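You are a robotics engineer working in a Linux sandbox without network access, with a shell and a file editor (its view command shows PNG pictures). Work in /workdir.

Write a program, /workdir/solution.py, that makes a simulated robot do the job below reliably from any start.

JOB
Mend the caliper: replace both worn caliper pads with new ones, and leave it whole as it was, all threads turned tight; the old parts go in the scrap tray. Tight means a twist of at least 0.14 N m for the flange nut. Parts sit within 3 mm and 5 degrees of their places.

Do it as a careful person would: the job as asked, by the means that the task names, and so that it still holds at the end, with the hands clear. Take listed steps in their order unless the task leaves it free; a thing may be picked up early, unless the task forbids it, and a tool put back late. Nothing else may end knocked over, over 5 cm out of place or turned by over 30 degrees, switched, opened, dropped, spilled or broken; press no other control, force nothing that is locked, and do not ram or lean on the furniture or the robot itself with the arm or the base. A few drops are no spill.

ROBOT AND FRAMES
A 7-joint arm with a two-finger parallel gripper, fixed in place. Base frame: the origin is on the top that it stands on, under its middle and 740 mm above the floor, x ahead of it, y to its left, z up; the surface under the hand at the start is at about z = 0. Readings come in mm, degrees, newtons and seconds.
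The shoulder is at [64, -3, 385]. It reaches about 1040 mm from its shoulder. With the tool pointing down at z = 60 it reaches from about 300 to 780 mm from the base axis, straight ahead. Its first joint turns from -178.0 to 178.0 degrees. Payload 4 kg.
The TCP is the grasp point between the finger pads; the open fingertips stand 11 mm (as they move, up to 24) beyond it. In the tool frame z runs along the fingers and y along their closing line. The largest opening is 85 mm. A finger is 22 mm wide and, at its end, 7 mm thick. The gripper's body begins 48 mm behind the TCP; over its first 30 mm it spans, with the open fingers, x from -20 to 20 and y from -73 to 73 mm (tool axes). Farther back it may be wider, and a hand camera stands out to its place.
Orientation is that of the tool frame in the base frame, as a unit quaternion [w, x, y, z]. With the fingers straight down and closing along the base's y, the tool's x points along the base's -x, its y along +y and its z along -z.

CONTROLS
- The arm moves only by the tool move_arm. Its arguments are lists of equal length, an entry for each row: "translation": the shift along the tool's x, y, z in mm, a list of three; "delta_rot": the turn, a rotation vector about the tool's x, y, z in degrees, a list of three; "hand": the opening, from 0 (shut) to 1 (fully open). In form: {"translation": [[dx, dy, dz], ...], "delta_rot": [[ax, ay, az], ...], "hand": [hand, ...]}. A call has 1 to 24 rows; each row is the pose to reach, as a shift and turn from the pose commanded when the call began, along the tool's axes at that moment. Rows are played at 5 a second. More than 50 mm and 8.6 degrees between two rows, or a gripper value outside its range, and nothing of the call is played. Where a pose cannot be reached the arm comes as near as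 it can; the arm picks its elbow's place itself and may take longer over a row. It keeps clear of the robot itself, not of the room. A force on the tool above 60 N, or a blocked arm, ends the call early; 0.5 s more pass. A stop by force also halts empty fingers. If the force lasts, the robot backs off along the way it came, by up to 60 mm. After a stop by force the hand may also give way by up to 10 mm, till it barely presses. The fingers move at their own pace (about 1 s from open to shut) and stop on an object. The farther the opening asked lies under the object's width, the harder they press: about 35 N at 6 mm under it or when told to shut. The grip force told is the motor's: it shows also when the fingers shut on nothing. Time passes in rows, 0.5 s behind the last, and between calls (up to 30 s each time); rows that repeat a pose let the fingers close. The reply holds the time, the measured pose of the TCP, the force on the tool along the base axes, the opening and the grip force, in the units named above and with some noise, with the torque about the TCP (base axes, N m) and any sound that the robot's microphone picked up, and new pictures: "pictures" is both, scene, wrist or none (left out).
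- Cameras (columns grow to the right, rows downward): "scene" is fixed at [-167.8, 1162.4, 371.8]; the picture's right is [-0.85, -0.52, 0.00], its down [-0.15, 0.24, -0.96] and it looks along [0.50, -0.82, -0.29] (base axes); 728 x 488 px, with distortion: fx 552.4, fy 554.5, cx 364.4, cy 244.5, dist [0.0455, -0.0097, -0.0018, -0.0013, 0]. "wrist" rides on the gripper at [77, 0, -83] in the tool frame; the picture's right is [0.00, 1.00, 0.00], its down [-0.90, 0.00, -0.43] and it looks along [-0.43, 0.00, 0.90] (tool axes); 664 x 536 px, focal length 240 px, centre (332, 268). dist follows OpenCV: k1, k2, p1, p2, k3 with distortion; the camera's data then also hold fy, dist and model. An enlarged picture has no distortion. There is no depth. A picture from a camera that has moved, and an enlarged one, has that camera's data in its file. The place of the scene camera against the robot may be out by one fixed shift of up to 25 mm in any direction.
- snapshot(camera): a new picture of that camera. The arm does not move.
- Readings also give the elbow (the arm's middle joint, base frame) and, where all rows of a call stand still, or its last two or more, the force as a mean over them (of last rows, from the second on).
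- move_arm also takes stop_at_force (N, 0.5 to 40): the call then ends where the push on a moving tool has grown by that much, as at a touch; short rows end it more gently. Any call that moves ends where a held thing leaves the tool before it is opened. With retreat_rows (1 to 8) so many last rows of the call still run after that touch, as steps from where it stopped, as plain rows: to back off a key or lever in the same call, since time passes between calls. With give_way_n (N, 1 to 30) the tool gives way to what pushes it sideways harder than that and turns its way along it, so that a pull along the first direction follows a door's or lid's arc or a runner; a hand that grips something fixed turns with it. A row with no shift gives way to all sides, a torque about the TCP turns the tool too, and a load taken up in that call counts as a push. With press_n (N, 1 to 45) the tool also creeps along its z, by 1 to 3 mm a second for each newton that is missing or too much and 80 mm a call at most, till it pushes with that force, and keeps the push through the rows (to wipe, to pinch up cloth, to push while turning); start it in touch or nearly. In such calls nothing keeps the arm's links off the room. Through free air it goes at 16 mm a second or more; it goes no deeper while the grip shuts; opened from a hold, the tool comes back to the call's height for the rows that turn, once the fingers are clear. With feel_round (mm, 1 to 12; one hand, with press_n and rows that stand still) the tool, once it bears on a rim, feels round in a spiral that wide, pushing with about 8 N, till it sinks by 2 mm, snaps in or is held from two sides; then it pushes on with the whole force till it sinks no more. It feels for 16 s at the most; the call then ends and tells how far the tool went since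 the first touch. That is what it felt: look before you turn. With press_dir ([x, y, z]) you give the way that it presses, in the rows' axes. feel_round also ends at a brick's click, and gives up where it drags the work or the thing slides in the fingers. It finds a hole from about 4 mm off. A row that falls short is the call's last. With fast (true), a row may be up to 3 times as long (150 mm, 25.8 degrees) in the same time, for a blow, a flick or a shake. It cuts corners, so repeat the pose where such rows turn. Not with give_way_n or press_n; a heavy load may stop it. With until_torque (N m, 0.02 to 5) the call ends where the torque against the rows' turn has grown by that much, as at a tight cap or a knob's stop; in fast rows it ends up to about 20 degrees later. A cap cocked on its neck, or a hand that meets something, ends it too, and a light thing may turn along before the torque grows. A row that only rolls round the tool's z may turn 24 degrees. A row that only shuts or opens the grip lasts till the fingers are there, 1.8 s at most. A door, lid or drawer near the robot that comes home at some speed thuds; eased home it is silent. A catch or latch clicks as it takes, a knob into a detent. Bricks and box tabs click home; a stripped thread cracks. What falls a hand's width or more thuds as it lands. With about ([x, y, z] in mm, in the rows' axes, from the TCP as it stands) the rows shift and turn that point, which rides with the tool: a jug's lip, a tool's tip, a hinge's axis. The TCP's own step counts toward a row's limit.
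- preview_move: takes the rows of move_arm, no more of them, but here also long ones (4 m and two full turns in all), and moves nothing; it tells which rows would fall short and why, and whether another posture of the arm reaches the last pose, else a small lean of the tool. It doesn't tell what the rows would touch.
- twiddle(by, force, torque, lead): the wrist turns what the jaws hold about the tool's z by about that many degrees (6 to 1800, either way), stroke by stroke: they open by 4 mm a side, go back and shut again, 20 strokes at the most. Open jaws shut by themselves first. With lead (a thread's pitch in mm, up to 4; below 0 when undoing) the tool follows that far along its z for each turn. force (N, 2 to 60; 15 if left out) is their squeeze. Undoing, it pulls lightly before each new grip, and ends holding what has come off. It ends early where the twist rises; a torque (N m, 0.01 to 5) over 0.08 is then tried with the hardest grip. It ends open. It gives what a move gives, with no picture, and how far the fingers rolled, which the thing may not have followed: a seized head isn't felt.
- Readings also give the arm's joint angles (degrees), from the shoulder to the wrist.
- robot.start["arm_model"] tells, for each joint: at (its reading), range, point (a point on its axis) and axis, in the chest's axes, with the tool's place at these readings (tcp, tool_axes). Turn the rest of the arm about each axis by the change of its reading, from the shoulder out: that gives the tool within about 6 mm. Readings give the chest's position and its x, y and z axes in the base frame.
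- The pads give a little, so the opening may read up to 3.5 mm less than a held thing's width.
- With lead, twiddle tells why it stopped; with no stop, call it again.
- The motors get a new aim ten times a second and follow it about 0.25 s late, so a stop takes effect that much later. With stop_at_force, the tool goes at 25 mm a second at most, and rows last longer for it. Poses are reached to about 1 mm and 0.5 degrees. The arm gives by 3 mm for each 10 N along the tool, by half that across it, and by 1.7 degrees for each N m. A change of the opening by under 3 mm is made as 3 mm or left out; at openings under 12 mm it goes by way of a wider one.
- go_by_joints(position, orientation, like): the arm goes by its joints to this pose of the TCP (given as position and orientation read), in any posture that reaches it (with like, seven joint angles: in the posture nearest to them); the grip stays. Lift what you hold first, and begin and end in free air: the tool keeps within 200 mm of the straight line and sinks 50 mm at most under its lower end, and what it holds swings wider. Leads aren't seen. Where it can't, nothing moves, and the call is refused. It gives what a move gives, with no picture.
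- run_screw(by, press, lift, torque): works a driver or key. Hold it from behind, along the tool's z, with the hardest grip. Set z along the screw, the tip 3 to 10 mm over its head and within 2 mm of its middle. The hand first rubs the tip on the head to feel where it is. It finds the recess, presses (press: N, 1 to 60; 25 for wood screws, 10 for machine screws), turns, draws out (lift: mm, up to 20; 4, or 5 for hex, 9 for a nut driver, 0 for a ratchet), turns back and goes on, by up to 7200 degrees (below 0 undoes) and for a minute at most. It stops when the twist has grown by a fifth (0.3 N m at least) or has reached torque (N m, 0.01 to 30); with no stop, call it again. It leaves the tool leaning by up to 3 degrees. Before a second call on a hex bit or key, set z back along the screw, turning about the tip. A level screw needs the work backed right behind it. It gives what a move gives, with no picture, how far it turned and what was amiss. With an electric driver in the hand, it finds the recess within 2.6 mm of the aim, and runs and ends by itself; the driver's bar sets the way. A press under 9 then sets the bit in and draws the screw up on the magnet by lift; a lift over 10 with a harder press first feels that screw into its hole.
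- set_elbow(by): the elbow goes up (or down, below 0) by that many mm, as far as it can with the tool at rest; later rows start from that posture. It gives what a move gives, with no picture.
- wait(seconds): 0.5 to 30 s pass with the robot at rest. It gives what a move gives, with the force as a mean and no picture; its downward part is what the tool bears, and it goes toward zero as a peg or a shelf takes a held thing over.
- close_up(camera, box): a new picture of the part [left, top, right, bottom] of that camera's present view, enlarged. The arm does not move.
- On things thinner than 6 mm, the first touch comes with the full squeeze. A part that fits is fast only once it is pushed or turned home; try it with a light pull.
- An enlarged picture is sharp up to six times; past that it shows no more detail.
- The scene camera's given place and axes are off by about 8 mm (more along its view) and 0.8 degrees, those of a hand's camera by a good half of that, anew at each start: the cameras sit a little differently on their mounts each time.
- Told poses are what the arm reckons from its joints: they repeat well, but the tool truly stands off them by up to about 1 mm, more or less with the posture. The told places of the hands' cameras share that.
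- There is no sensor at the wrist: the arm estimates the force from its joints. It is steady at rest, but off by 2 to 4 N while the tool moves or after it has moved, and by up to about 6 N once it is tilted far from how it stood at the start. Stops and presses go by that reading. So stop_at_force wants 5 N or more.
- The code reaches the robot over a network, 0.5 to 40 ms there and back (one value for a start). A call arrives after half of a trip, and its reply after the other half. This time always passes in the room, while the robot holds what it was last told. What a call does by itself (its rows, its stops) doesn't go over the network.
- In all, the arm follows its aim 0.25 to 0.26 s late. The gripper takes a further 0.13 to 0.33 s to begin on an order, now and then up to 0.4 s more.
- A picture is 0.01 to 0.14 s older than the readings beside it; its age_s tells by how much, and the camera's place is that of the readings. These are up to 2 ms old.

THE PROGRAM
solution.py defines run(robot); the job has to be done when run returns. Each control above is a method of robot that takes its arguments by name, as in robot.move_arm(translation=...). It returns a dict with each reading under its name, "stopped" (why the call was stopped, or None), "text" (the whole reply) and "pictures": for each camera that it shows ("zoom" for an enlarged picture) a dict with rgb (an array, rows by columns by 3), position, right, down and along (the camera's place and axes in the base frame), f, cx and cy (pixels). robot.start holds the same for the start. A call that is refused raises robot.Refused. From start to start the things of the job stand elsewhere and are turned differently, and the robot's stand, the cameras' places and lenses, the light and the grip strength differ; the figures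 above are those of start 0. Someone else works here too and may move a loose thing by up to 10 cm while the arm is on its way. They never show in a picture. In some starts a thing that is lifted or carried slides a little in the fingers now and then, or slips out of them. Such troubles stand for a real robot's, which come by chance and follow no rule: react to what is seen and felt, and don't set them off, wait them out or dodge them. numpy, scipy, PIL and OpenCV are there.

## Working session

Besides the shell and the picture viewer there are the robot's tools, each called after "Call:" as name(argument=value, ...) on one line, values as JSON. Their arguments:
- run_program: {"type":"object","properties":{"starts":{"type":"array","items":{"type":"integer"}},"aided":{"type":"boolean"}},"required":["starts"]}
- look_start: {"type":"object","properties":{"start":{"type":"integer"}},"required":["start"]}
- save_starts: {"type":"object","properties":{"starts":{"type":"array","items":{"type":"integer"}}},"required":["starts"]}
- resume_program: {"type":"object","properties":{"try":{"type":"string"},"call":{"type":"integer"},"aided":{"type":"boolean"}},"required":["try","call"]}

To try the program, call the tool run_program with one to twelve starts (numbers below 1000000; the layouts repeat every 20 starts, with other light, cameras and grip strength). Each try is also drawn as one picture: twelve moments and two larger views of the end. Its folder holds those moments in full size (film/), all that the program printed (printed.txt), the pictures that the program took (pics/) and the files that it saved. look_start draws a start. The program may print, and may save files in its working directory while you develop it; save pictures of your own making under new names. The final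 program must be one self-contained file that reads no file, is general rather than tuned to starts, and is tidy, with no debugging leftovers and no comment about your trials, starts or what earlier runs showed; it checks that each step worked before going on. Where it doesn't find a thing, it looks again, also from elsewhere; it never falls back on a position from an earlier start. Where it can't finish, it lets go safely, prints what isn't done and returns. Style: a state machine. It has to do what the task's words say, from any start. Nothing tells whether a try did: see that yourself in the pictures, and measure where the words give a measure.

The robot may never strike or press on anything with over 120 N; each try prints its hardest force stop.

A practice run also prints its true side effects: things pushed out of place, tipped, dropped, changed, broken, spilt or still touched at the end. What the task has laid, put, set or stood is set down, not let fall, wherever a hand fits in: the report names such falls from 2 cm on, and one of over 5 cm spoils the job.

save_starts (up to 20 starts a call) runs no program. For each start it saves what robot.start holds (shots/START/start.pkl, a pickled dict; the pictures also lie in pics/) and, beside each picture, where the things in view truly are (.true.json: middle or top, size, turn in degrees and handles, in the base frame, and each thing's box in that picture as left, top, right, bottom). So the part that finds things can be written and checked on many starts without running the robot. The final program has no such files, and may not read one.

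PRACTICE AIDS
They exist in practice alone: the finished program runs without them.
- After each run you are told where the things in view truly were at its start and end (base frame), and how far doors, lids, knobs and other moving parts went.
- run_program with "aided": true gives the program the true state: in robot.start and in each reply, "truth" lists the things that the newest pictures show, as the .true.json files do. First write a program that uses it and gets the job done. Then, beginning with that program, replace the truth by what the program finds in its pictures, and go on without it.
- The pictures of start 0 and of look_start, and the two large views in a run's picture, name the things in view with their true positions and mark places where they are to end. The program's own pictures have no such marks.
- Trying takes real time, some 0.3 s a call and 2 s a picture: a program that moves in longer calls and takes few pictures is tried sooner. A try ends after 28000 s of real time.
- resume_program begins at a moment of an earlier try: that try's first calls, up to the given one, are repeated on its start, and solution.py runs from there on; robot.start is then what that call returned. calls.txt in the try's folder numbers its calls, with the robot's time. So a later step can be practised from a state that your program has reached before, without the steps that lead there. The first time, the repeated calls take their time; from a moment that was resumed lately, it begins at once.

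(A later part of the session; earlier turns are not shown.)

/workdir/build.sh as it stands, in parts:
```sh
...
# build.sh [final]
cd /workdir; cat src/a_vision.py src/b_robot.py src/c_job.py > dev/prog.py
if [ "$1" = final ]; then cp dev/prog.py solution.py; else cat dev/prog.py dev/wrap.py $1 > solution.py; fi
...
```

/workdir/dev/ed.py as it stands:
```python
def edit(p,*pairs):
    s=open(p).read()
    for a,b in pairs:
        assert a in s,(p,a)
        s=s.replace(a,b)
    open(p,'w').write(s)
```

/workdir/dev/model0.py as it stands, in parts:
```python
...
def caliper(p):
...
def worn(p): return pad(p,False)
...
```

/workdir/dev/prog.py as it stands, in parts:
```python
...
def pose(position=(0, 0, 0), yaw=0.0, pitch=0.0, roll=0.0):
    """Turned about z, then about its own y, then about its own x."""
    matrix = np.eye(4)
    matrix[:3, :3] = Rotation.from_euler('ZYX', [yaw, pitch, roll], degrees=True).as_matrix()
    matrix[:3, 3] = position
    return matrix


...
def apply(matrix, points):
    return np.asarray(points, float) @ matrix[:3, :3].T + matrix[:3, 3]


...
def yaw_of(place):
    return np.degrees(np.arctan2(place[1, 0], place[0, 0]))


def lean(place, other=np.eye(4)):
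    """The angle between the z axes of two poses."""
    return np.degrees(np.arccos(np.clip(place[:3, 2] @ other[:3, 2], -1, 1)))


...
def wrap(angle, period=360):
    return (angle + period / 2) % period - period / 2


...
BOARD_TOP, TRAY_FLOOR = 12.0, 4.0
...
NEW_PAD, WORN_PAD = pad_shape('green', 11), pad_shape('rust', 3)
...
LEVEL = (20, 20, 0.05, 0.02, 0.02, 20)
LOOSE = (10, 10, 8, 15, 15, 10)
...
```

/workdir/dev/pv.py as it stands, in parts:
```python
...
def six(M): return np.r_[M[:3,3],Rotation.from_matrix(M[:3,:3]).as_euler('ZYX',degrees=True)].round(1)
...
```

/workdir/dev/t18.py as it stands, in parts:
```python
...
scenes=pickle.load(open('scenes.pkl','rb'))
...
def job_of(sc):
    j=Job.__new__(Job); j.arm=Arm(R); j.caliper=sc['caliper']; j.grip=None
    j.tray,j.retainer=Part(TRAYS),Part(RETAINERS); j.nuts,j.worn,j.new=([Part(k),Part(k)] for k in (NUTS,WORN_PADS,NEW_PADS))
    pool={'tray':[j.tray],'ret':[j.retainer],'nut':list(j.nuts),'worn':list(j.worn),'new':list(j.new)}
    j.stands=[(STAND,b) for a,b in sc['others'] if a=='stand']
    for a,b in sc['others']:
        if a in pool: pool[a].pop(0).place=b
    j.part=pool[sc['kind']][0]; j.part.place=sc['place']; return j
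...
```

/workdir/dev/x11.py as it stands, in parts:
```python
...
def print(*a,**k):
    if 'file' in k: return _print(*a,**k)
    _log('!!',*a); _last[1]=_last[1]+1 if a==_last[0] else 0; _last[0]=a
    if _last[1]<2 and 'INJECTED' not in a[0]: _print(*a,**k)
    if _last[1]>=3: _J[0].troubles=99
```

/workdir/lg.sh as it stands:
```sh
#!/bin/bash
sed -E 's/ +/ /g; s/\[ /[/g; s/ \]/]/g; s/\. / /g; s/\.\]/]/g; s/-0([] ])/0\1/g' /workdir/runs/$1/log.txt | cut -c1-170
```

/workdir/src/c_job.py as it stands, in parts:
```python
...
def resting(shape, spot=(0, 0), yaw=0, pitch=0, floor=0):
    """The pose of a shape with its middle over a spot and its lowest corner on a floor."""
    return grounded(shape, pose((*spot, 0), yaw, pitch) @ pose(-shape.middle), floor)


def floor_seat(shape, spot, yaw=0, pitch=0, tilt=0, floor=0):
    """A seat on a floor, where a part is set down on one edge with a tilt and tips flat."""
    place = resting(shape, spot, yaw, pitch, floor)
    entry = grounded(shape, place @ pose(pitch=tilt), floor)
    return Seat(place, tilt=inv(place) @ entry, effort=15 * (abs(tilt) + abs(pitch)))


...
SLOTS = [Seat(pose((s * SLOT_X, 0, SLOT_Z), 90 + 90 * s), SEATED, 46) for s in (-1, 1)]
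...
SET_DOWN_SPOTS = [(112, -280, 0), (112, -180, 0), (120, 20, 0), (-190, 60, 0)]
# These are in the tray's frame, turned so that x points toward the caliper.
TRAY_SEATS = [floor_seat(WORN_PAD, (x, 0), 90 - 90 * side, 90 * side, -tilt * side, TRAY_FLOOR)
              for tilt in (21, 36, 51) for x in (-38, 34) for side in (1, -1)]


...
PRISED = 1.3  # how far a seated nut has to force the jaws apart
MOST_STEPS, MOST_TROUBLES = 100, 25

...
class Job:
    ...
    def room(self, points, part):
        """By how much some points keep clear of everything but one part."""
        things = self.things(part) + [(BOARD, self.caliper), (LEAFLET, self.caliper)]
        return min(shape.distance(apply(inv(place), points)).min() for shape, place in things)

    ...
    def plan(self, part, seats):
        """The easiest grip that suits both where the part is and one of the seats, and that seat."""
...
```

Call:
run_program(starts=[160,161,163,164,167,168,171,173], aided=true)

```text
start 160: the program ran to its end; ended at 1439 s after 635 calls; force stops 0; side effects: none; picture: runs/057_start160/film.png
truly, at the start (base frame, mm): pad retainer middle [275.0, 480.0, 92.0], turned -90.0 degrees; new caliper pad middle [236.0, 250.0, 45.0], turned -90.0 degrees; new caliper pad middle [311.0, 250.0, 45.0], turned -90.0 degrees; flange nut middle [275.0, 550.0, 104.0], turned -90.0 degrees; flange nut middle [275.0, 410.0, 104.0], turned -90.0 degrees; worn caliper pad middle [256.0, 480.0, 73.0], turned -90.0 degrees; worn caliper pad middle [294.0, 480.0, 73.0], turned 90.0 degrees; scrap top [275.0, 730.0, 16.0], turned -90.0 degrees; brake caliper middle [275.0, 480.0, 63.0], turned -90.0 degrees; caliper board middle [305.0, 480.0, 13.0], turned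 -90.0 degrees; caliper leaflet middle [568.0, 471.0, 133.0], turned -90.0 degrees
truly, at the end (base frame, mm): pad retainer middle [276.0, 480.0, 92.0], turned -90.0 degrees; new caliper pad middle [261.0, 480.0, 73.0], turned -90.0 degrees; new caliper pad middle [291.0, 481.0, 73.0], turned 90.0 degrees; flange nut middle [275.0, 550.0, 110.0], turned 61.0 degrees; flange nut middle [275.0, 410.0, 104.0], turned 38.0 degrees; worn caliper pad middle [276.0, 770.0, 20.0], turned 180.0 degrees; worn caliper pad middle [276.0, 687.0, 20.0], turned -1.0 degrees; scrap top [275.0, 730.0, 16.0], turned -90.0 degrees; brake caliper middle [275.0, 480.0, 63.0], turned -90.0 degrees; caliper board middle [305.0, 480.0, 13.0], turned -90.0 degrees; scrap tray middle [275.0, 730.0, 27.0], turned -90.0 degrees; caliper leaflet middle [568.0, 471.0, 133.0], turned -90.0 degrees
REACHED
clock 1439.3

start 161: the program ran to its end; ended at 1334 s after 587 calls; force stops 0; side effects: none; picture: runs/057_start161/film.png
truly, at the start (base frame, mm): pad retainer middle [275.0, 430.0, 92.0], turned -90.0 degrees; new caliper pad middle [236.0, 200.0, 45.0], turned -90.0 degrees; new caliper pad middle [311.0, 200.0, 45.0], turned -90.0 degrees; flange nut middle [275.0, 500.0, 104.0], turned -90.0 degrees; flange nut middle [275.0, 360.0, 104.0], turned -90.0 degrees; worn caliper pad middle [256.0, 430.0, 73.0], turned -90.0 degrees; worn caliper pad middle [294.0, 430.0, 73.0], turned 90.0 degrees; scrap top [275.0, 680.0, 16.0], turned -90.0 degrees; caliper leaflet middle [568.0, 364.0, 133.0], turned -90.0 degrees; blue shorts middle [295.0, -74.0, 33.0], its own corners (two of the hem, then the upper outer ends) [[287.0, -126.0, 1.0], [404.0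, -121.0, 1.0], [418.0, -13.0, 3.0], [269.0, 14.0, 3.0]], the middle of its top edge [374.0, -58.0, 1.0], 18% lying open; brake caliper middle [275.0, 430.0, 63.0], turned -90.0 degrees; caliper board middle [305.0, 430.0, 13.0], turned -90.0 degrees
truly, at the end (base frame, mm): pad retainer middle [275.0, 431.0, 92.0], turned -90.0 degrees; new caliper pad middle [261.0, 431.0, 73.0], turned -90.0 degrees; new caliper pad middle [290.0, 430.0, 73.0], turned 90.0 degrees; flange nut middle [275.0, 500.0, 110.0], turned 61.0 degrees; flange nut middle [275.0, 360.0, 104.0], turned -22.0 degrees; worn caliper pad middle [276.0, 715.0, 20.0], turned -179.0 degrees; worn caliper pad middle [278.0, 642.0, 20.0], turned 2.0 degrees; scrap top [275.0, 680.0, 16.0], turned -90.0 degrees; brake caliper middle [275.0, 430.0, 63.0], turned -90.0 degrees; caliper board middle [305.0, 430.0, 13.0], turned -90.0 degrees; scrap tray middle [275.0, 680.0, 27.0], turned -90.0 degrees; caliper leaflet middle [568.0, 364.0, 133.0], turned -90.0 degrees
INSTALL: stopped in row 4: the held thing left the tool; the commanded pose is now the measured one
REACHED
clock 1333.6

start 163: the program ran to its end; ended at 1571 s after 697 calls; force stops 0; side effects: none; picture: runs/057_start163/film.png
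truly, at the start (base frame, mm): pad retainer middle [225.0, 480.0, 92.0], turned -90.0 degrees; new caliper pad middle [185.0, 250.0, 45.0], turned -90.0 degrees; new caliper pad middle [260.0, 250.0, 45.0], turned -90.0 degrees; flange nut middle [225.0, 550.0, 104.0], turned -90.0 degrees; flange nut middle [225.0, 410.0, 104.0], turned -90.0 degrees; worn caliper pad middle [206.0, 480.0, 73.0], turned -90.0 degrees; worn caliper pad middle [244.0, 480.0, 73.0], turned 90.0 degrees; scrap top [225.0, 730.0, 16.0], turned -90.0 degrees; brake caliper middle [225.0, 480.0, 63.0], turned -90.0 degrees; caliper board middle [255.0, 480.0, 13.0], turned -90.0 degrees; caliper leaflet middle [520.0, 526.0, 133.0], turned -93.0 degrees; scrap tray middle [225.0, 730.0, 27.0], turned -90.0 degrees
truly, at the end (base frame, mm): pad retainer middle [225.0, 481.0, 92.0], turned -90.0 degrees; new caliper pad middle [211.0, 481.0, 73.0], turned -90.0 degrees; new caliper pad middle [240.0, 480.0, 73.0], turned 90.0 degrees; flange nut middle [225.0, 551.0, 110.0], turned 61.0 degrees; flange nut middle [225.0, 411.0, 104.0], turned -28.0 degrees; worn caliper pad middle [226.0, 771.0, 20.0], turned -180.0 degrees; worn caliper pad middle [225.0, 688.0, 20.0], turned 1.0 degrees; scrap top [225.0, 730.0, 16.0], turned -90.0 degrees; brake caliper middle [225.0, 481.0, 63.0], turned -90.0 degrees; caliper board middle [255.0, 480.0, 13.0], turned -90.0 degrees; scrap tray middle [225.0, 730.0, 27.0], turned -90.0 degrees; caliper leaflet middle [520.0, 526.0, 133.0], turned -93.0 degrees
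REACHED
clock 1571.4

start 164: the program ran to its end; ended at 4434 s after 2721 calls; force stops 0; side effects: none; picture: runs/057_start164/film.png
truly, at the start (base frame, mm): pad retainer middle [225.0, 530.0, 92.0], turned -90.0 degrees; new caliper pad middle [185.0, 300.0, 45.0], turned -90.0 degrees; new caliper pad middle [260.0, 300.0, 45.0], turned -90.0 degrees; flange nut middle [225.0, 600.0, 104.0], turned -90.0 degrees; flange nut middle [225.0, 460.0, 104.0], turned -90.0 degrees; worn caliper pad middle [206.0, 530.0, 73.0], turned -90.0 degrees; worn caliper pad middle [244.0, 530.0, 73.0], turned 90.0 degrees; scrap top [225.0, 780.0, 16.0], turned -90.0 degrees; caliper leaflet middle [529.0, 534.0, 133.0], turned -89.0 degrees; brake caliper middle [225.0, 530.0, 63.0], turned -90.0 degrees; caliper board middle [255.0, 530.0, 13.0], turned -90.0 degrees
truly, at the end (base frame, mm): pad retainer middle [344.0, 552.0, 19.0], turned -90.0 degrees; new caliper pad middle [186.0, 300.0, 45.0], turned -90.0 degrees; new caliper pad middle [261.0, 300.0, 45.0], turned -90.0 degrees; flange nut middle [338.0, 381.0, 18.0], turned 0.0 degrees; flange nut middle [336.0, 430.0, 18.0], turned 0.0 degrees; worn caliper pad middle [224.0, 804.0, 20.0], turned 176.0 degrees; worn caliper pad middle [338.0, 292.0, 16.0], turned 180.0 degrees; scrap top [225.0, 780.0, 16.0], turned -90.0 degrees; caliper leaflet middle [529.0, 534.0, 133.0], turned -89.0 degrees; brake caliper middle [225.0, 530.0, 63.0], turned -90.0 degrees; blue shorts middle [245.0, 26.0, 33.0], its own corners (two of the hem, then the upper outer ends) [[237.0, -26.0, 1.0], [354.0, -21.0, 1.0], [368.0, 87.0, 3.0], [219.0, 114.0, 3.0]], the middle of its top edge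 [324.0, 43.0, 1.0], 18% lying open; caliper board middle [255.0, 530.0, 13.0], turned -90.0 degrees
Not done: scrap (worn pad), install (new pad), install (new pad), install (pad retainer), install (flange nut), install (flange nut)
clock 4433.9

start 167: the program ran to its end; ended at 3505 s after 2374 calls; force stops 0; side effects: none; picture: runs/057_start167/film.png
truly, at the start (base frame, mm): pad retainer middle [275.0, 480.0, 92.0], turned -90.0 degrees; new caliper pad middle [235.0, 250.0, 45.0], turned -90.0 degrees; new caliper pad middle [310.0, 250.0, 45.0], turned -90.0 degrees; flange nut middle [275.0, 550.0, 104.0], turned -90.0 degrees; flange nut middle [275.0, 410.0, 104.0], turned -90.0 degrees; worn caliper pad middle [256.0, 480.0, 73.0], turned -90.0 degrees; worn caliper pad middle [294.0, 480.0, 73.0], turned 90.0 degrees; scrap top [275.0, 730.0, 16.0], turned -90.0 degrees; caliper leaflet middle [570.0, 447.0, 133.0], turned -88.0 degrees; brake caliper middle [275.0, 480.0, 63.0], turned -90.0 degrees; caliper board middle [305.0, 480.0, 13.0], turned -90.0 degrees
truly, at the end (base frame, mm): pad retainer middle [395.0, 502.0, 19.0], turned -90.0 degrees; new caliper pad middle [236.0, 250.0, 45.0], turned -90.0 degrees; new caliper pad middle [311.0, 250.0, 45.0], turned -90.0 degrees; flange nut middle [387.0, 332.0, 18.0], turned -64.0 degrees; flange nut middle [386.0, 381.0, 18.0], turned 1.0 degrees; worn caliper pad middle [276.0, 757.0, 20.0], turned 178.0 degrees; worn caliper pad middle [388.0, 242.0, 16.0], turned 180.0 degrees; scrap top [275.0, 730.0, 16.0], turned -90.0 degrees; caliper leaflet middle [570.0, 447.0, 133.0], turned -88.0 degrees; brake caliper middle [275.0, 480.0, 63.0], turned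 -90.0 degrees; blue shorts middle [295.0, -24.0, 33.0], its own corners (two of the hem, then the upper outer ends) [[287.0, -76.0, 1.0], [404.0, -71.0, 1.0], [418.0, 37.0, 3.0], [269.0, 64.0, 3.0]], the middle of its top edge [374.0, -7.0, 1.0], 18% lying open; caliper board middle [305.0, 480.0, 13.0], turned -90.0 degrees
Not done: scrap (worn pad), install (new pad), install (new pad), install (pad retainer), install (flange nut), install (flange nut)
clock 3505.4

start 168: the program ran to its end; ended at 1134 s after 507 calls; force stops 0; side effects: none; picture: runs/057_start168/film.png
truly, at the start (base frame, mm): pad retainer middle [275.0, 530.0, 92.0], turned -90.0 degrees; new caliper pad middle [236.0, 300.0, 45.0], turned -90.0 degrees; new caliper pad middle [311.0, 300.0, 45.0], turned -90.0 degrees; flange nut middle [275.0, 600.0, 104.0], turned -90.0 degrees; flange nut middle [275.0, 460.0, 104.0], turned -90.0 degrees; worn caliper pad middle [256.0, 530.0, 73.0], turned -90.0 degrees; worn caliper pad middle [294.0, 530.0, 73.0], turned 90.0 degrees; scrap top [275.0, 780.0, 16.0], turned -90.0 degrees; brake caliper middle [275.0, 530.0, 63.0], turned -90.0 degrees; caliper board middle [305.0, 530.0, 13.0], turned -90.0 degrees; caliper leaflet middle [580.0, 530.0, 133.0], turned -90.0 degrees
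truly, at the end (base frame, mm): pad retainer middle [275.0, 531.0, 92.0], turned -90.0 degrees; new caliper pad middle [260.0, 530.0, 73.0], turned -90.0 degrees; new caliper pad middle [290.0, 531.0, 73.0], turned 90.0 degrees; flange nut middle [275.0, 601.0, 110.0], turned 62.0 degrees; flange nut middle [275.0, 461.0, 104.0], turned 35.0 degrees; worn caliper pad middle [275.0, 820.0, 20.0], turned 179.0 degrees; worn caliper pad middle [271.0, 739.0, 20.0], turned 1.0 degrees; scrap top [275.0, 780.0, 16.0], turned -90.0 degrees; brake caliper middle [275.0, 531.0, 63.0], turned -90.0 degrees; caliper board middle [305.0, 530.0, 13.0], turned -90.0 degrees; scrap tray middle [275.0, 780.0, 27.0], turned -90.0 degrees; caliper leaflet middle [580.0, 530.0, 133.0], turned -90.0 degrees
REACHED
clock 1133.9

start 171: the program ran to its end; ended at 1303 s after 572 calls; force stops 0; side effects: none; picture: runs/057_start171/film.png
truly, at the start (base frame, mm): pad retainer middle [275.0, 480.0, 92.0], turned -90.0 degrees; new caliper pad middle [235.0, 250.0, 45.0], turned -90.0 degrees; new caliper pad middle [310.0, 250.0, 45.0], turned -90.0 degrees; flange nut middle [275.0, 550.0, 104.0], turned -90.0 degrees; flange nut middle [275.0, 410.0, 104.0], turned -90.0 degrees; worn caliper pad middle [256.0, 480.0, 73.0], turned -90.0 degrees; worn caliper pad middle [294.0, 480.0, 73.0], turned 90.0 degrees; scrap top [275.0, 730.0, 16.0], turned -90.0 degrees; brake caliper middle [275.0, 480.0, 63.0], turned -90.0 degrees; caliper board middle [305.0, 480.0, 13.0], turned -90.0 degrees; caliper leaflet middle [577.0, 487.0, 133.0], turned -89.0 degrees; scrap tray middle [275.0, 730.0, 27.0], turned -90.0 degrees
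truly, at the end (base frame, mm): pad retainer middle [275.0, 480.0, 92.0], turned -90.0 degrees; new caliper pad middle [260.0, 480.0, 73.0], turned -90.0 degrees; new caliper pad middle [289.0, 480.0, 73.0], turned 90.0 degrees; flange nut middle [275.0, 550.0, 110.0], turned 61.0 degrees; flange nut middle [275.0, 410.0, 104.0], turned 38.0 degrees; worn caliper pad middle [275.0, 771.0, 20.0], turned 179.0 degrees; worn caliper pad middle [273.0, 689.0, 20.0], turned 0.0 degrees; scrap top [275.0, 730.0, 16.0], turned -90.0 degrees; brake caliper middle [275.0, 480.0, 63.0], turned -90.0 degrees; caliper board middle [305.0, 480.0, 13.0], turned -90.0 degrees; scrap tray middle [275.0, 730.0, 27.0], turned -90.0 degrees; caliper leaflet middle [577.0, 487.0, 133.0], turned -89.0 degrees
REACHED
clock 1303.3

start 173: the program ran to its end; ended at 1434 s after 632 calls; force stops 0; side effects: none; picture: runs/057_start173/film.png
truly, at the start (base frame, mm): pad retainer middle [225.0, 430.0, 92.0], turned -90.0 degrees; new caliper pad middle [185.0, 200.0, 45.0], turned -90.0 degrees; new caliper pad middle [260.0, 200.0, 45.0], turned -90.0 degrees; flange nut middle [225.0, 500.0, 104.0], turned -90.0 degrees; flange nut middle [225.0, 360.0, 104.0], turned -90.0 degrees; worn caliper pad middle [206.0, 430.0, 73.0], turned -90.0 degrees; worn caliper pad middle [244.0, 430.0, 73.0], turned 90.0 degrees; scrap top [225.0, 680.0, 16.0], turned -90.0 degrees; caliper leaflet middle [520.0, 430.0, 133.0], turned -89.0 degrees; blue shorts middle [246.0, -74.0, 33.0], its own corners (two of the hem, then the upper outer ends) [[237.0, -126.0, 1.0], [354.0, -121.0, 1.0], [368.0, -13.0, 3.0], [219.0, 14.0, 3.0]], the middle of its top edge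 [324.0, -57.0, 1.0], 18% lying open
truly, at the end (base frame, mm): pad retainer middle [225.0, 431.0, 92.0], turned -90.0 degrees; new caliper pad middle [239.0, 431.0, 73.0], turned 90.0 degrees; new caliper pad middle [210.0, 431.0, 73.0], turned -90.0 degrees; flange nut middle [225.0, 501.0, 110.0], turned -4.0 degrees; flange nut middle [225.0, 361.0, 104.0], turned 37.0 degrees; worn caliper pad middle [224.0, 717.0, 20.0], turned 179.0 degrees; worn caliper pad middle [219.0, 641.0, 20.0], turned -1.0 degrees; scrap top [225.0, 680.0, 16.0], turned -90.0 degrees; brake caliper middle [225.0, 431.0, 63.0], turned -90.0 degrees; caliper board middle [255.0, 430.0, 13.0], turned -90.0 degrees; scrap tray middle [225.0, 680.0, 27.0], turned -90.0 degrees; caliper leaflet middle [520.0, 430.0, 133.0], turned -89.0 degrees
REACHED
clock 1434.1
```

```bash
cd /workdir; for r in 164 167; do echo == $r; ./lg.sh 057_start$r | grep -vE 'fit caliper|caliper \[|fingers' | awk '/== SCRAP/{n++} n>=1' | head -60 | cut -c1-150; done
```

```text
== 164
445 == SCRAP
448 fit tray pic 41 0.62 [0.2 250.1 0 -0.1 0 0] err [-0.9 0.2 -0.4] tilt 0
448 plan [8.2 0 54.9 0 -42 0] 41.0 seat [0.3 321.1] 21
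450 swing from [78 44 6 69 -4 67 26] [127 285 687]
454 swung [81 44 11 70 -8 67 111] [208 563 253 0]
456 fit worn pic 42 0.52 [-19.4 0 28.2 0 -0.1 0] err [0.5 0.1 -0.2] tilt 0
456 plan [8.2 0 54.9 0 -42 0] 41.0 seat [0.3 321.1] 21
462 lower short 0.3 lateral [0.5 0.3] hand [-26.7 0.4 101 0.4 -41.9 -0.2] F [-3.6, -0.1, 2.8] q [118 63 36 88 16 41 70]
466 plan HELD [8.2 0 54.9 0 -42 0] 41.0 seat [0.3 321.1] 21
470 swing from [84 44 13 68 -9 69 109] [96 292 686]
475 swung [82 44 10 68 -7 69 17] [183 571 263 -90]
478 fit worn pic 43 0.58 in hand [-43.4 0.1 -59.3 -0.3 42 -0.1] err [-0.3 -0.1 -1.5] tilt 69
483 !! SCRAP: INJECTED put worn pad 29
483 == RECOVER
489 swing from [84 45 10 70 -7 66 15] [96 296 681]
496 swung [84 45 10 69 -8 66 -104] [170 576 242 150]
499 swing from [84 44 10 67 -7 70 -105] [93 289 689]
505 swung [85 44 11 67 -8 70 15] [165 577 270 -91]
508 swing from [85 44 9 66 -6 70 13] [89 292 687]
515 swung [84 44 7 66 -5 70 132] [151 580 270 29]
517 fit worn pic 44 0.56 [2.3 307.3 8.4 134.7 89.9 -131] err [-0.4 0.4 -1.5] tilt 90
517 STUDY True [2.3 307.3 9.5 -100.1 90 -5.7] LEVEL err [-0.4 0.4 -0.4] tilt 90
517 == SCRAP
530 swing from [82 43 7 66 -5 72 135] [108 285 691]
536 swung [82 43 8 66 -6 71 24] [179 573 280 -82]
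538 fit tray pic 47 0.60 [0 250.2 0 -0.1 0 0] err [-1.1 0.2 -0.4] tilt 0
538 fit worn pic 48 0.63 [2.2 306.7 9.5 -98.5 90 -4.2] err [-0.5 -0.2 -0.4] tilt 90
538 == PARK
538 plan [5.6 0 53.5 180 -42 0] 41.0 seat [112 -273] 0
540 swing from [77 44 7 70 -5 67 28] [130 284 687]
545 swung [80 44 11 70 -8 67 112] [220 558 252 0]
547 fit worn pic 49 0.60 [20.3 0.1 28.1 -179.9 0 0] err [-0.7 0.2 -0.3] tilt 0
547 plan [5.6 0 53.5 180 -42 0] 41.0 seat [112 -273] 0
552 lower short 0.2 lateral [-0.5 -0.2] hand [-1.6 -0.2 99.4 0.1 -41.9 -0.1] F [-2.1, 0.0, 2.6] q [115 63 36 89 16 38 71]
557 plan HELD [5.6 0 53.5 180 -42 0] 41.0 seat [112 -273] 0
560 swing from [72 32 13 92 -8 57 125] [135 208 743]
575 swung [58 32 -7 92 4 57 -156] [280 429 262 90]
578 fit worn pic 50 0.56 in hand [-31.6 0 -68.4 179.9 -43.4 0] err [-0.5 -0.4 -0.8] tilt 89
583 !! PARK: INJECTED put worn pad 9
583 == RECOVER
590 swing from [42 26 -7 107 4 48 -142] [200 118 764]
592 swung [39 26 -10 107 6 48 -117] [341 301 243 116]
594 swing from [38 23 -10 106 5 52 -114] [192 95 773]
601 swung [36 23 -12 105 6 52 5] [346 290 270 -124]
604 swing from [38 23 -13 106 6 52 2] [190 95 773]
610 swung [36 23 -15 106 7 52 122] [332 299 270 -4]
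612 fit worn pic 51 0.46 [110.3 -271.2 1.8 -74.4 -89.3 -16.8] err [0.1 -0.9 -0.8] tilt 90
612 STUDY True [110.3 -271.2 2.5 79.9 -90 -171.1] LEVEL err [0.1 -0.9 -0.4] tilt 90
612 == SCRAP
629 swing from [57 36 -14 82 9 64 104] [198 202 727]
633 swung [61 35 -6 82 4 64 30] [280 472 280 -82]
635 fit tray pic 54 0.61 [0.2 250.4 0 0 0 0] err [-0.9 0.5 -0.4] tilt 0
635 fit worn pic 55 0.63 [2.2 307 9.5 -97.3 90 -3] err [-0.4 0.1 -0.4] tilt 90
635 fit worn pic 56 0.50 [110.5 -269.7 2.5 77.6 -90 -168.9] err [0.4 0.6 -0.4] tilt 90
635 == PARK
635 plan [-3 29 22 -90 0 -90] 54.0 seat [112 -273] 0
638 swing from [58 38 -8 83 5 60 32] [202 213 719]
644 swung [60 37 -4 83 3 60 -66] [304 467 252 179]
646 fit worn pic 57 0.48 [110.4 -271.4 2.5 91.9 -90 176.7] err [0.4 -1.1 -0.4] tilt 90
646 plan [-3 29 22 -90 0 -90] 54.0 seat [112 -273] 0
== 167
601 == SCRAP
604 fit tray pic 49 0.66 [0 250.4 0 0.1 0 0] err [0.1 0.5 -0.3] tilt 0
604 plan [8.2 0 54.9 0 -42 0] 41.0 seat [-0.1 321.4] 21
606 swing from [66 44 -5 71 4 66 22] [181 263 690]
612 swung [75 44 11 71 -8 66 117] [264 539 253 0]
614 fit worn pic 50 0.55 [-19.6 -0.1 28 -0.1 0 0.1] err [0.9 0 -0.3] tilt 0
614 plan [8.2 0 54.9 0 -42 0] 41.0 seat [-0.1 321.4] 21
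619 lower short 0.1 lateral [0.4 0.4] hand [-26.9 0.2 100.6 -0.2 -41.9 0.2] F [1.3, 1.3, 0.5] q [116 61 39 100 17 29 71]
626 !! SCRAP: INJECTED take worn pad 34
626 == RECOVER
632 swing from [75 35 13 86 -9 60 120] [129 234 727]
644 swung [67 35 0 85 0 60 -109] [260 473 260 138]
647 swing from [67 36 1 82 0 62 -109] [160 226 725]
654 swung [66 36 -1 82 1 62 10] [266 483 270 -102]
656 swing from [68 36 -2 82 1 62 9] [159 225 726]
663 swung [69 35 0 83 0 62 129] [249 486 270 18]
664 fit worn pic 51 0.49 [-19.8 0.3 28 0 0.4 -0.1] err [0 -0.6 -0.3] tilt 0
664 STUDY True [-19.8 0.3 28 0 0.4 -0.1] other err [0 -0.6 -0.3] tilt 0
664 == SCRAP
677 swing from [69 42 0 69 0 70 129] [164 260 699]
683 swung [74 42 10 69 -7 70 29] [260 537 280 -86]
684 fit tray pic 54 0.66 [0 250.6 0 0.1 0 0] err [0.1 0.7 -0.3] tilt 0
684 plan [8.2 0 54.9 0 -42 0] 41.0 seat [-0.1 321.6] 21
686 swing from [73 43 8 71 -6 66 29] [148 275 691]
691 swung [75 43 11 71 -8 66 117] [265 538 254 0]
693 fit worn pic 55 0.53 [-19.6 0.6 27.9 -0.1 0.3 0] err [0.2 -0.3 -0.5] tilt 0
693 plan [8.2 0 54.9 0 -42 0] 41.0 seat [-0.1 321.6] 21
698 lower short 0.6 lateral [0.8 -0.4] hand [-26 0.2 101 0.2 -41.9 -0.4] F [0.6, 2.2, 0.7] q [116 61 39 100 17 30 72]
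703 plan HELD [8.2 0 54.9 0 -42 0] 41.0 seat [-0.1 321.6] 21
706 swing from [79 43 13 69 -10 68 115] [122 283 690]
711 swung [77 43 10 69 -8 68 23] [237 551 262 -90]
714 fit worn pic 56 0.55 in hand [-43.4 0.2 -59.1 0 41.8 0.1] err [0.2 0.2 -0.6] tilt 69
719 !! SCRAP: INJECTED put worn pad 26
719 == RECOVER
725 swing from [79 45 8 70 -6 66 21] [123 290 683]
732 swung [80 45 10 70 -8 65 -104] [213 561 243 145]
735 swing from [80 43 10 68 -8 70 -105] [113 284 690]
741 swung [80 43 10 68 -7 69 15] [207 563 270 -95]
744 swing from [82 43 10 68 -8 69 14] [107 286 690]
751 swung [82 44 10 68 -8 70 134] [194 569 270 25]
753 fit worn pic 57 0.51 [2 310 9.7 -152.5 89.9 -60.5] err [0 0.1 -0.1] tilt 90
753 STUDY True [2 310 9.5 178.5 90 -89.6] LEVEL err [0 0.1 -0.3] tilt 90
753 == SCRAP
768 swing from [79 42 10 68 -7 70 136] [121 278 694]
774 swung [78 43 10 67 -7 71 25] [222 557 280 -86]
776 fit tray pic 60 0.64 [-0.1 250.5 0 0.1 0 0] err [0 0.6 -0.3] tilt 0
776 fit worn pic 61 0.61 [2.3 309.9 9.5 -166.1 90 -74.1] err [0.2 0 -0.3] tilt 90
776 == PARK
776 plan [5.6 0 53.5 180 -42 0] 41.0 seat [112 -273] 0
778 swing from [72 43 8 72 -6 66 30] [152 273 692]
783 swung [74 43 12 71 -9 66 118] [275 534 253 0]
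785 fit worn pic 62 0.52 [20.6 0 28.1 179.9 0 0] err [0.2 0.1 -0.2] tilt 0
785 plan [5.6 0 53.5 180 -42 0] 41.0 seat [112 -273] 0
790 lower short 0.0 lateral [0.2 -0.1] hand [-0.7 -0.1 99.3 -0.1 -41.9 0.1] F [1.7, 2.5, 0.5] q [114 62 40 100 16 27 74]
795 plan HELD [5.6 0 53.5 180 -42 0] 41.0 seat [112 -273] 0
798 swing from [63 30 13 96 -8 55 133] [160 184 750]
813 swung [50 30 -7 95 4 55 -148] [331 379 262 90]
816 fit worn pic 63 0.54 in hand [-32 0 -67.4 -179.9 -43.8 0] err [0.6 -0.5 -1.4] tilt 90
821 !! PARK: INJECTED put worn pad 8
821 == RECOVER
```

```bash
cd /workdir; python3 - <<'E'
import sys; sys.path.insert(0,'dev')
from ed import edit
edit('src/c_job.py',
("""# These are in the tray's frame, turned so that x points toward the caliper.
TRAY_SEATS = [floor_seat(WORN_PAD, (x, 0), 90 - 90 * side, 90 * side, -tilt * side, TRAY_FLOOR)
              for tilt in (21, 36, 51) for x in (-38, 34) for side in (1, -1)]
""","""# These are in the tray's frame, turned so that x points toward the caliper: on its floor, or on the other pad.
TRAY_SEATS = [floor_seat(WORN_PAD, (x, 0), 90 - 90 * side, 90 * side, -tilt * side, floor)._replace(slack=slack)
              for floor, slack in ((TRAY_FLOOR, LEVEL), (TRAY_FLOOR + 10, LOOSE))
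              for tilt in (21, 36, 51) for x in (-38, 34, 42) for side in (1, -1)]
"""),
("MOST_STEPS, MOST_TROUBLES = 100, 25","MOST_STEPS, MOST_TROUBLES = 80, 25"))
E
echo "MOST_STEPS=45" >> dev/x11.py
./build.sh dev/x11.py; cat > dev/t20.py <<'E'
"""tray seats with the first pad astray"""
from t18 import *
sc=scenes[('054_start157',48)]
for dx,dy,yaw in ((-38,0,0),(-25,0,0),(-15,5,8),(0,0,20),(0,0,90),(20,10,-30),(40,0,0)):
    j=job_of(sc); j.part.place=j.caliper@SLOTS[1].place
    toward=np.degrees(np.arctan2(*(j.caliper[:3,3]-j.tray.middle)[1::-1]))
    fr=pose(j.tray.place[:3,3],toward+wrap(yaw_of(j.tray.place)-toward,90))
    j.worn[1].place=fr@resting(WORN_PAD,(dx,dy),yaw,90,TRAY_FLOOR)
    seats=[s._replace(place=fr@s.place) for s in TRAY_SEATS]
    seats=[s for s in seats if j.room(apply(s.place,WORN_PAD.skin),j.part)>-.5]
    try:
        g,s=j.plan(j.part,seats); print(dx,dy,yaw,len(seats),'seat',apply(inv(fr)@s.place,WORN_PAD.middle),lean(s.tilt).round(),six(g.place))
    except NoWay: print(dx,dy,yaw,len(seats),'NOWAY')
E
cd dev; python3 t20.py; cd ..; for r in 160 161 163 168 171 173; do echo == $r; ./lg.sh 057_start$r | grep -E '!!|STUDY|SOUND' | cut -c1-120; done
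```

```text
1489 dev/prog.py
-38 0 0 30 seat [34.  0.  8.] 21.0 [-21.5   0.   71.1   0.  -42.    0. ]
-25 0 0 30 seat [34.  0.  8.] 21.0 [-21.5   0.   71.1   0.  -42.    0. ]
-15 5 8 30 seat [34.  0.  8.] 21.0 [-21.5   0.   71.1   0.  -42.    0. ]
0 0 20 30 seat [34.  0.  8.] 21.0 [-21.5   0.   71.1   0.  -42.    0. ]
0 0 90 30 NOWAY
20 10 -30 30 NOWAY
40 0 0 30 NOWAY
== 160
428 !! SCRAP: INJECTED take worn pad 57
466 STUDY True [-20.2 0.2 28 0.1 0.3 -0.1] other err [0.5 0.5 -0.2] tilt 0
553 !! SCRAP: INJECTED take worn pad 42
591 STUDY True [21 -0.5 28.1 -180 0.5 0.1] other err [0.2 -0.1 0] tilt 0
647 !! SCRAP: INJECTED put worn pad 29
681 STUDY False [2.1 248.9 35.3 88.7 -69 0.3] LEVEL err [0.4 11.9 40.4] tilt 90 <<<<
743 STUDY True [2 241.1 5.1 97.5 -86.9 -8.9] other err [0 1.5 0.2] tilt 90
784 !! INSTALL: INJECTED put new pad 63
815 STUDY True [-19.7 -3.2 58.9 0.1 3 -12.7] other err [0.5 0.3 -0.4] tilt 13
888 !! INSTALL: INJECTED take new pad 31
911 STUDY True [30.5 -229.4 0 0.1 0 0] LEVEL err [0.3 -0.1 -0.1] tilt 0
993 !! INSTALL: INJECTED put pad retainer 47
1024 STUDY True [0.6 -0.3 78.8 -179.8 -0.1 0] other err [-0.3 0 -0.3] tilt 0
1060 !! INSTALL: INJECTED take flange nut 26
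1091 STUDY True [113.4 -98.9 0 121.7 0 0] LEVEL err [0.5 0.5 -0.7] tilt 0
1322 !! INSTALL: INJECTED take flange nut 43
1353 STUDY True [114.9 -150.6 0 3.5 0 0] LEVEL err [0.1 -0.2 -0.7] tilt 0
== 161
415 !! SCRAP: INJECTED put worn pad 6
448 STUDY True [0.5 317.9 9.5 -4.3 90 84.8] LEVEL err [0.4 -0.6 -0.2] tilt 90
504 !! SCRAP: INJECTED put worn pad 18
538 STUDY False [1.1 249.5 23.9 89.4 -69.1 0.7] LEVEL err [-1.6 6.7 28.9] tilt 90 <<<<
607 STUDY True [1.3 245.4 6.5 175.7 -90 -83.5] LEVEL err [-0.1 0 -0.2] tilt 90
680 !! INSTALL: INJECTED take new pad 38
703 STUDY True [48.2 -228.7 30 -179.4 65.1 -179.3] other err [0.6 -0.4 -0.1] tilt 115
794 STUDY True [112.6 -273.3 13.5 -4.3 90 -94] LEVEL err [0.5 -0.9 -0.2] tilt 90
831 !! INSTALL: stopped in row 4: the held thing left the tool; the commanded pose is now the measured one
856 STUDY True [114.3 -273.1 13.5 -4.3 90 -93.5] LEVEL err [0.5 -0.7 -0.2] tilt 90
937 !! INSTALL: INJECTED take pad retainer 33
970 STUDY True [120.9 24.1 6 -179.7 0 0] LEVEL err [0 -0.5 -0.2] tilt 0
1032 !! INSTALL: INJECTED put flange nut 19
1062 STUDY True [0.2 -69.8 96.6 -178 -0.2 0.3] other err [0.2 -0.3 0.7] tilt 0
== 163
206 !! PARK: INJECTED take flange nut 43
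281 !! PARK: INJECTED put flange nut 24
312 STUDY True [111.9 -99.5 0 124 0 0] LEVEL err [-0.3 -0.8 -0.9] tilt 0
474 !! PARK: INJECTED put flange nut 10
505 STUDY True [112.9 -149.4 0 -0.2 0 0] LEVEL err [-0.3 -0.6 -0.9] tilt 0
542 !! PARK: INJECTED put pad retainer 23
576 STUDY True [120.2 22 6 -178.7 0 0] LEVEL err [-0.1 -0.3 -0.3] tilt 0
679 !! SCRAP: INJECTED put worn pad 29
713 STUDY False [-0.9 250.5 35.5 90.1 -69.1 0.5] LEVEL err [-0.9 11.9 40.4] tilt 90 <<<<
832 STUDY True [-0.3 241.9 5.4 92.9 -87 -2.4] other err [-0.4 0.7 0.3] tilt 90
869 !! INSTALL: INJECTED take new pad 39
902 STUDY True [47.4 -230.8 29.8 179.8 65 179.8] other err [-0.2 -0.1 -0.4] tilt 115
977 !! PARK: INJECTED put new pad 9
1016 STUDY True [108.8 -272 13.5 141.5 90 52] LEVEL err [-0.1 -0.2 -0.3] tilt 90
1070 !! INSTALL: INJECTED put new pad 76
1094 STUDY True [25.4 0.1 76 -179.7 64.3 0.4] other err [0.1 -0.2 0.1] tilt 64
1167 !! INSTALL: INJECTED take pad retainer 12
1201 STUDY True [119.7 23 6 179.8 0 0] LEVEL err [-0.5 -0.3 -0.3] tilt 0
1260 !! INSTALL: INJECTED take flange nut 14
1293 STUDY True [110.4 -98.1 0 128.3 0 0] LEVEL err [0.1 -0.3 -0.9] tilt 0
== 168
453 !! SCRAP: INJECTED take worn pad 35
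490 STUDY True [20.7 0.2 28.2 -179.9 0.5 -0.1] other err [-0.2 -0.1 0] tilt 0
544 !! SCRAP: INJECTED put worn pad 21
578 STUDY True [-4 242.5 6.5 75.6 -90 15.4] LEVEL err [0.2 0.2 -0.2] tilt 90
616 !! INSTALL: INJECTED take new pad 12
650 STUDY True [-45.3 -228.9 0 -1.1 0 0] LEVEL err [-0.7 -0.3 -0.2] tilt 0
691 !! INSTALL: INJECTED put new pad 64
721 STUDY True [-19.7 0.2 27.6 -0.1 0.1 -0.1] other err [0.7 0 -0.6] tilt 0
802 !! INSTALL: INJECTED take pad retainer 32
836 STUDY True [120.7 23.2 6 -179.2 0 0] LEVEL err [-0.4 0.1 -0.2] tilt 0
== 171
344 !! PARK: INJECTED take flange nut 23
529 !! SCRAP: INJECTED put worn pad 23
563 STUDY True [-2.4 242.7 6.5 12.7 -90 77.6] LEVEL err [-0.4 0.9 -0.1] tilt 90
604 !! INSTALL: INJECTED put new pad 71
635 STUDY True [-20 3.5 58.6 0.1 3 13] other err [0 0.4 -0.7] tilt 13
669 !! INSTALL: INJECTED take new pad 24
700 STUDY True [-19.8 3.2 59.2 -0.1 3.1 12.5] other err [0.2 0.3 -1] tilt 13
772 !! INSTALL: INJECTED take new pad 30
796 STUDY True [30.3 -231.2 0 0.1 0 0] LEVEL err [0.5 0 -0.1] tilt 0
851 !! INSTALL: INJECTED put new pad 63
882 STUDY True [19.8 0.3 27.6 180 -0.2 0] other err [0.2 0.5 -0.6] tilt 0
1189 !! INSTALL: INJECTED take flange nut 14
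1220 STUDY True [112.9 -148.9 0 -119.2 0 0] LEVEL err [-0.3 0.3 -0.7] tilt 0
== 173
346 !! PARK: INJECTED take flange nut 28
488 !! SCRAP: INJECTED put worn pad 12
522 STUDY True [-0.5 319.6 9.5 -73.7 90 17] LEVEL err [0.7 -0.4 -0.5] tilt 90
565 !! SCRAP: INJECTED take worn pad 43
603 STUDY True [20.7 -0.1 28 179.8 0.2 0.1] other err [0 -0.1 -0.5] tilt 0
659 !! SCRAP: INJECTED put worn pad 24
693 STUDY False [-3.2 248.7 30.6 91.9 -69.3 -0.5] LEVEL err [3 7.4 35.2] tilt 90 <<<<
752 STUDY False [-4.4 244.4 8.1 -56 -83 145] other err [0.4 0.5 -2.2] tilt 90
843 !! INSTALL: INJECTED take new pad 39
876 STUDY True [31 -228.7 0 0 0 0] LEVEL err [-0.2 0.3 -0.5] tilt 0
915 !! INSTALL: INJECTED put new pad 58
945 STUDY True [-19.8 3.7 59.3 -0.1 2.4 12.6] other err [-0.1 -0.4 -0.3] tilt 13
980 !! INSTALL: INJECTED take new pad 16
1013 STUDY True [-19.4 6.8 58.7 -0.3 2 18.1] other err [0.1 0.6 -0.7] tilt 18
1099 !! INSTALL: INJECTED take flange nut 20
1131 STUDY True [111.8 -99 0 175.2 0 0] LEVEL err [0.5 -0.3 -1.1] tilt 0
1358 !! INSTALL: INJECTED put flange nut 29
1390 STUDY True [0.1 70.4 96.6 -64.5 -0.4 -0.1] other err [0.2 -0.5 0.5] tilt 0
```

```bash
cd /workdir; for r in 160 161 163 173; do echo == $r; ./lg.sh 057_start$r | grep -B1 -A12 'STUDY False' | grep -E 'fit|STUDY' | cut -c1-120 | head -14; done; cd dev; sed -i 's/j.worn\[1\].place=fr/[w for w in j.worn if w is not j.part][0].place=fr/' t20.py; python3 t20.py
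```

```text
== 160
681 fit worn pic 61 0.47 [1.1 321.9 9.7 40.3 89.5 130.9] err [-0.5 -0.8 -0.1] tilt 90
681 STUDY False [2.1 248.9 35.3 88.7 -69 0.3] LEVEL err [0.4 11.9 40.4] tilt 90 <<<<
681 fit worn pic 64 0.15 [-6.3 233.1 6.4 91.1 -69 0.3] err [-6.8 -3.9 11.5] tilt 90 <<<<
706 fit worn pic 65 0.24 [1.2 238.5 6.4 88.7 -69 0.3] err [-0.6 1.5 11.5] tilt 90 <<<<
706 fit worn pic 67 0.15 [26.8 192 4 87.5 0 0] err [25.6 -13.2 28.9] tilt 90 <<<<
706 fit worn pic 68 0.03 [-19.5 188.6 4 -112.4 0 0] err [-21.3 -19.5 28.9] tilt 90 <<<<
706 fit worn pic 69 0.03 [91.7 16.3 0 0.3 0 0] err [92.2 -190.3 24.9] tilt 90 <<<<
706 fit worn pic 70 0.00 [-20.2 0.1 27.9 0 0 0] err [-19.7 -206.7 52.8] tilt 90 <<<<
706 fit worn pic 71 0.07 [24.5 -0.2 28.4 178.4 0 0] err [22 -206.8 53.3] tilt 90 <<<<
706 fit worn pic 72 0.57 [2.2 240.4 6.8 -137.9 -87.2 -133.4] err [0.2 0.7 -0.9] tilt 90
== 161
538 fit worn pic 47 0.55 [0.4 318.4 7.8 -91.4 87.9 -2.4] err [0.3 -0.1 -0.7] tilt 90
538 STUDY False [1.1 249.5 23.9 89.4 -69.1 0.7] LEVEL err [-1.6 6.7 28.9] tilt 90 <<<<
538 fit worn pic 50 0.20 [1 242.8 6.5 89.2 -69.1 0.7] err [-1.8 0 11.5] tilt 90 <<<<
560 fit worn pic 51 0.25 [0.1 242.9 6.5 91.6 -69.1 0.7] err [-1.4 0.1 11.5] tilt 90 <<<<
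560 fit worn pic 53 0.04 [89.4 234.4 0 0.1 0 0] err [88.2 21.8 24.8] tilt 90 <<<<
560 fit worn pic 54 0.04 [89.6 234 0 0.3 0 0] err [88.4 21.4 24.8] tilt 90 <<<<
560 fit worn pic 55 0.04 [89.7 224 0 0.2 0 0] err [88.5 11.4 24.8] tilt 90 <<<<
560 fit worn pic 56 0.02 [-19.9 0 28 0 0 0] err [-21.3 -212.5 52.8] tilt 90 <<<<
560 fit worn pic 57 0.03 [19.1 -0.5 28.3 180 0 0] err [14.7 -213 53] tilt 90 <<<<
560 fit worn pic 58 0.45 [1.2 244.8 6.2 -101.3 -89.1 -166.5] err [-0.2 -0.7 -1] tilt 90
560 fit worn pic 59 0.40 [2.9 201.1 6 98.8 -88.3 173.3] err [-1 21.6 -1.7] tilt 90 <<<<
560 fit worn pic 60 0.07 [45.8 160.4 6.8 -28.4 88.7 -121.1] err [41.6 -19.2 -3.3] tilt 90 <<<<
== 163
713 fit worn pic 55 0.41 [1.1 323.2 10 -37.6 89.5 52.5] err [-0.3 -1.1 0.4] tilt 90
713 STUDY False [-0.9 250.5 35.5 90.1 -69.1 0.5] LEVEL err [-0.9 11.9 40.4] tilt 90 <<<<
713 fit worn pic 58 0.16 [-6.6 236.8 6.5 90.1 -69.1 0.5] err [-6.6 -1.8 11.4] tilt 90 <<<<
737 fit worn pic 59 0.20 [-1.1 239.6 6.5 90.2 -69.1 0.5] err [-1 1 11.4] tilt 90 <<<<
737 fit worn pic 61 0.03 [88.5 233.2 0 -1.7 0 0] err [89.7 24.9 24.7] tilt 90 <<<<
737 fit worn pic 62 0.02 [88.7 244.7 4 0.9 0 0] err [89.9 36.5 28.7] tilt 90 <<<<
737 fit worn pic 63 0.02 [88.9 250.4 4 0.6 0 0] err [89 -40.8 28.7] tilt 90 <<<<
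737 fit worn pic 64 0.06 [-22.8 -0.3 28.6 1 -0.1 0] err [-21.6 -208.6 53.3] tilt 90 <<<<
737 fit worn pic 65 0.02 [19.1 0.5 27.6 -179.9 0 0] err [17.3 -207.8 52.3] tilt 90 <<<<
737 fit worn pic 66 0.41 [-0.3 241.6 7.1 -106.4 -87.2 -163.1] err [-0.3 0.2 -1.2] tilt 90
737 fit worn pic 67 0.34 [0.2 197.9 5.7 92.7 -89.2 177.8] err [-0.5 22.6 -1.5] tilt 90 <<<<
737 fit worn pic 68 0.06 [-44.1 242.9 27.7 77.5 -60.7 103.7] err [-11.5 35 16.9] tilt 90 <<<<
== 173
693 fit worn pic 57 0.40 [-0.4 319.6 10.1 114 88.7 -155.3] err [0.9 -0.3 -0.6] tilt 90
693 STUDY False [-3.2 248.7 30.6 91.9 -69.3 -0.5] LEVEL err [3 7.4 35.2] tilt 90 <<<<
693 fit worn pic 60 0.18 [-5 242.3 6.5 88.9 -69.3 -0.5] err [-0.4 1 11.1] tilt 90 <<<<
717 fit worn pic 61 0.23 [-3.4 242.5 6.5 89 -69.3 -0.5] err [1.3 1.2 11.1] tilt 90 <<<<
717 fit worn pic 63 0.06 [-48 256 4 -3.2 0 0] err [-45 -30.9 28.5] tilt 90 <<<<
717 fit worn pic 64 0.04 [89 241.8 0 0.2 0 0] err [96 30.6 24.5] tilt 90 <<<<
717 fit worn pic 65 0.05 [89.1 235.3 0 0.2 0 0] err [96.1 24.1 24.5] tilt 90 <<<<
717 fit worn pic 66 0.02 [-21.6 0 28 0.1 0 0] err [-15.2 -210.9 52.5] tilt 90 <<<<
717 fit worn pic 67 0.02 [21.1 0.2 27.9 -179.8 0 0] err [24.5 -210.9 52.4] tilt 90 <<<<
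717 fit worn pic 68 0.54 [-4.4 244.4 8.1 -56 -83 145] err [0.4 0.5 -2.2] tilt 90
752 fit worn pic 69 0.40 [-0.6 319.6 6.7 -45.5 86.9 44.9] err [0.8 -0.3 -2] tilt 90
752 STUDY False [-4.4 244.4 8.1 -56 -83 145] other err [0.4 0.5 -2.2] tilt 90
783 fit new pic 72 0.55 [-44.6 -229.6 0 0 0 0] err [-0.8 0.5 -0.5] tilt 0
808 fit new pic 73 0.66 in hand [-44.1 -0.3 -59.5 179.8 -42 0.2] err [1.6 -1 -2.5] tilt 0 <<<<
-38 0 0 30 seat [34. -0.  8.] 21.0 [  7.7  -0.   72.5 180.  -42.    0. ]
-25 0 0 24 seat [42. -0.  8.] 21.0 [  7.7  -0.   72.5 180.  -42.    0. ]
-15 5 8 18 seat [-38.  -0.  18.] 21.0 [  7.7  -0.   72.5 180.  -42.    0. ]
0 0 20 18 seat [-38.  -0.  18.] 21.0 [  7.7  -0.   72.5 180.  -42.    0. ]
0 0 90 18 seat [-38.  -0.  18.] 21.0 [  7.7  -0.   72.5 180.  -42.    0. ]
20 10 -30 18 seat [-38.  -0.  18.] 21.0 [  7.7  -0.   72.5 180.  -42.    0. ]
40 0 0 24 seat [-38.  -0.   8.] 21.0 [  7.7  -0.   72.5 180.  -42.    0. ]
```

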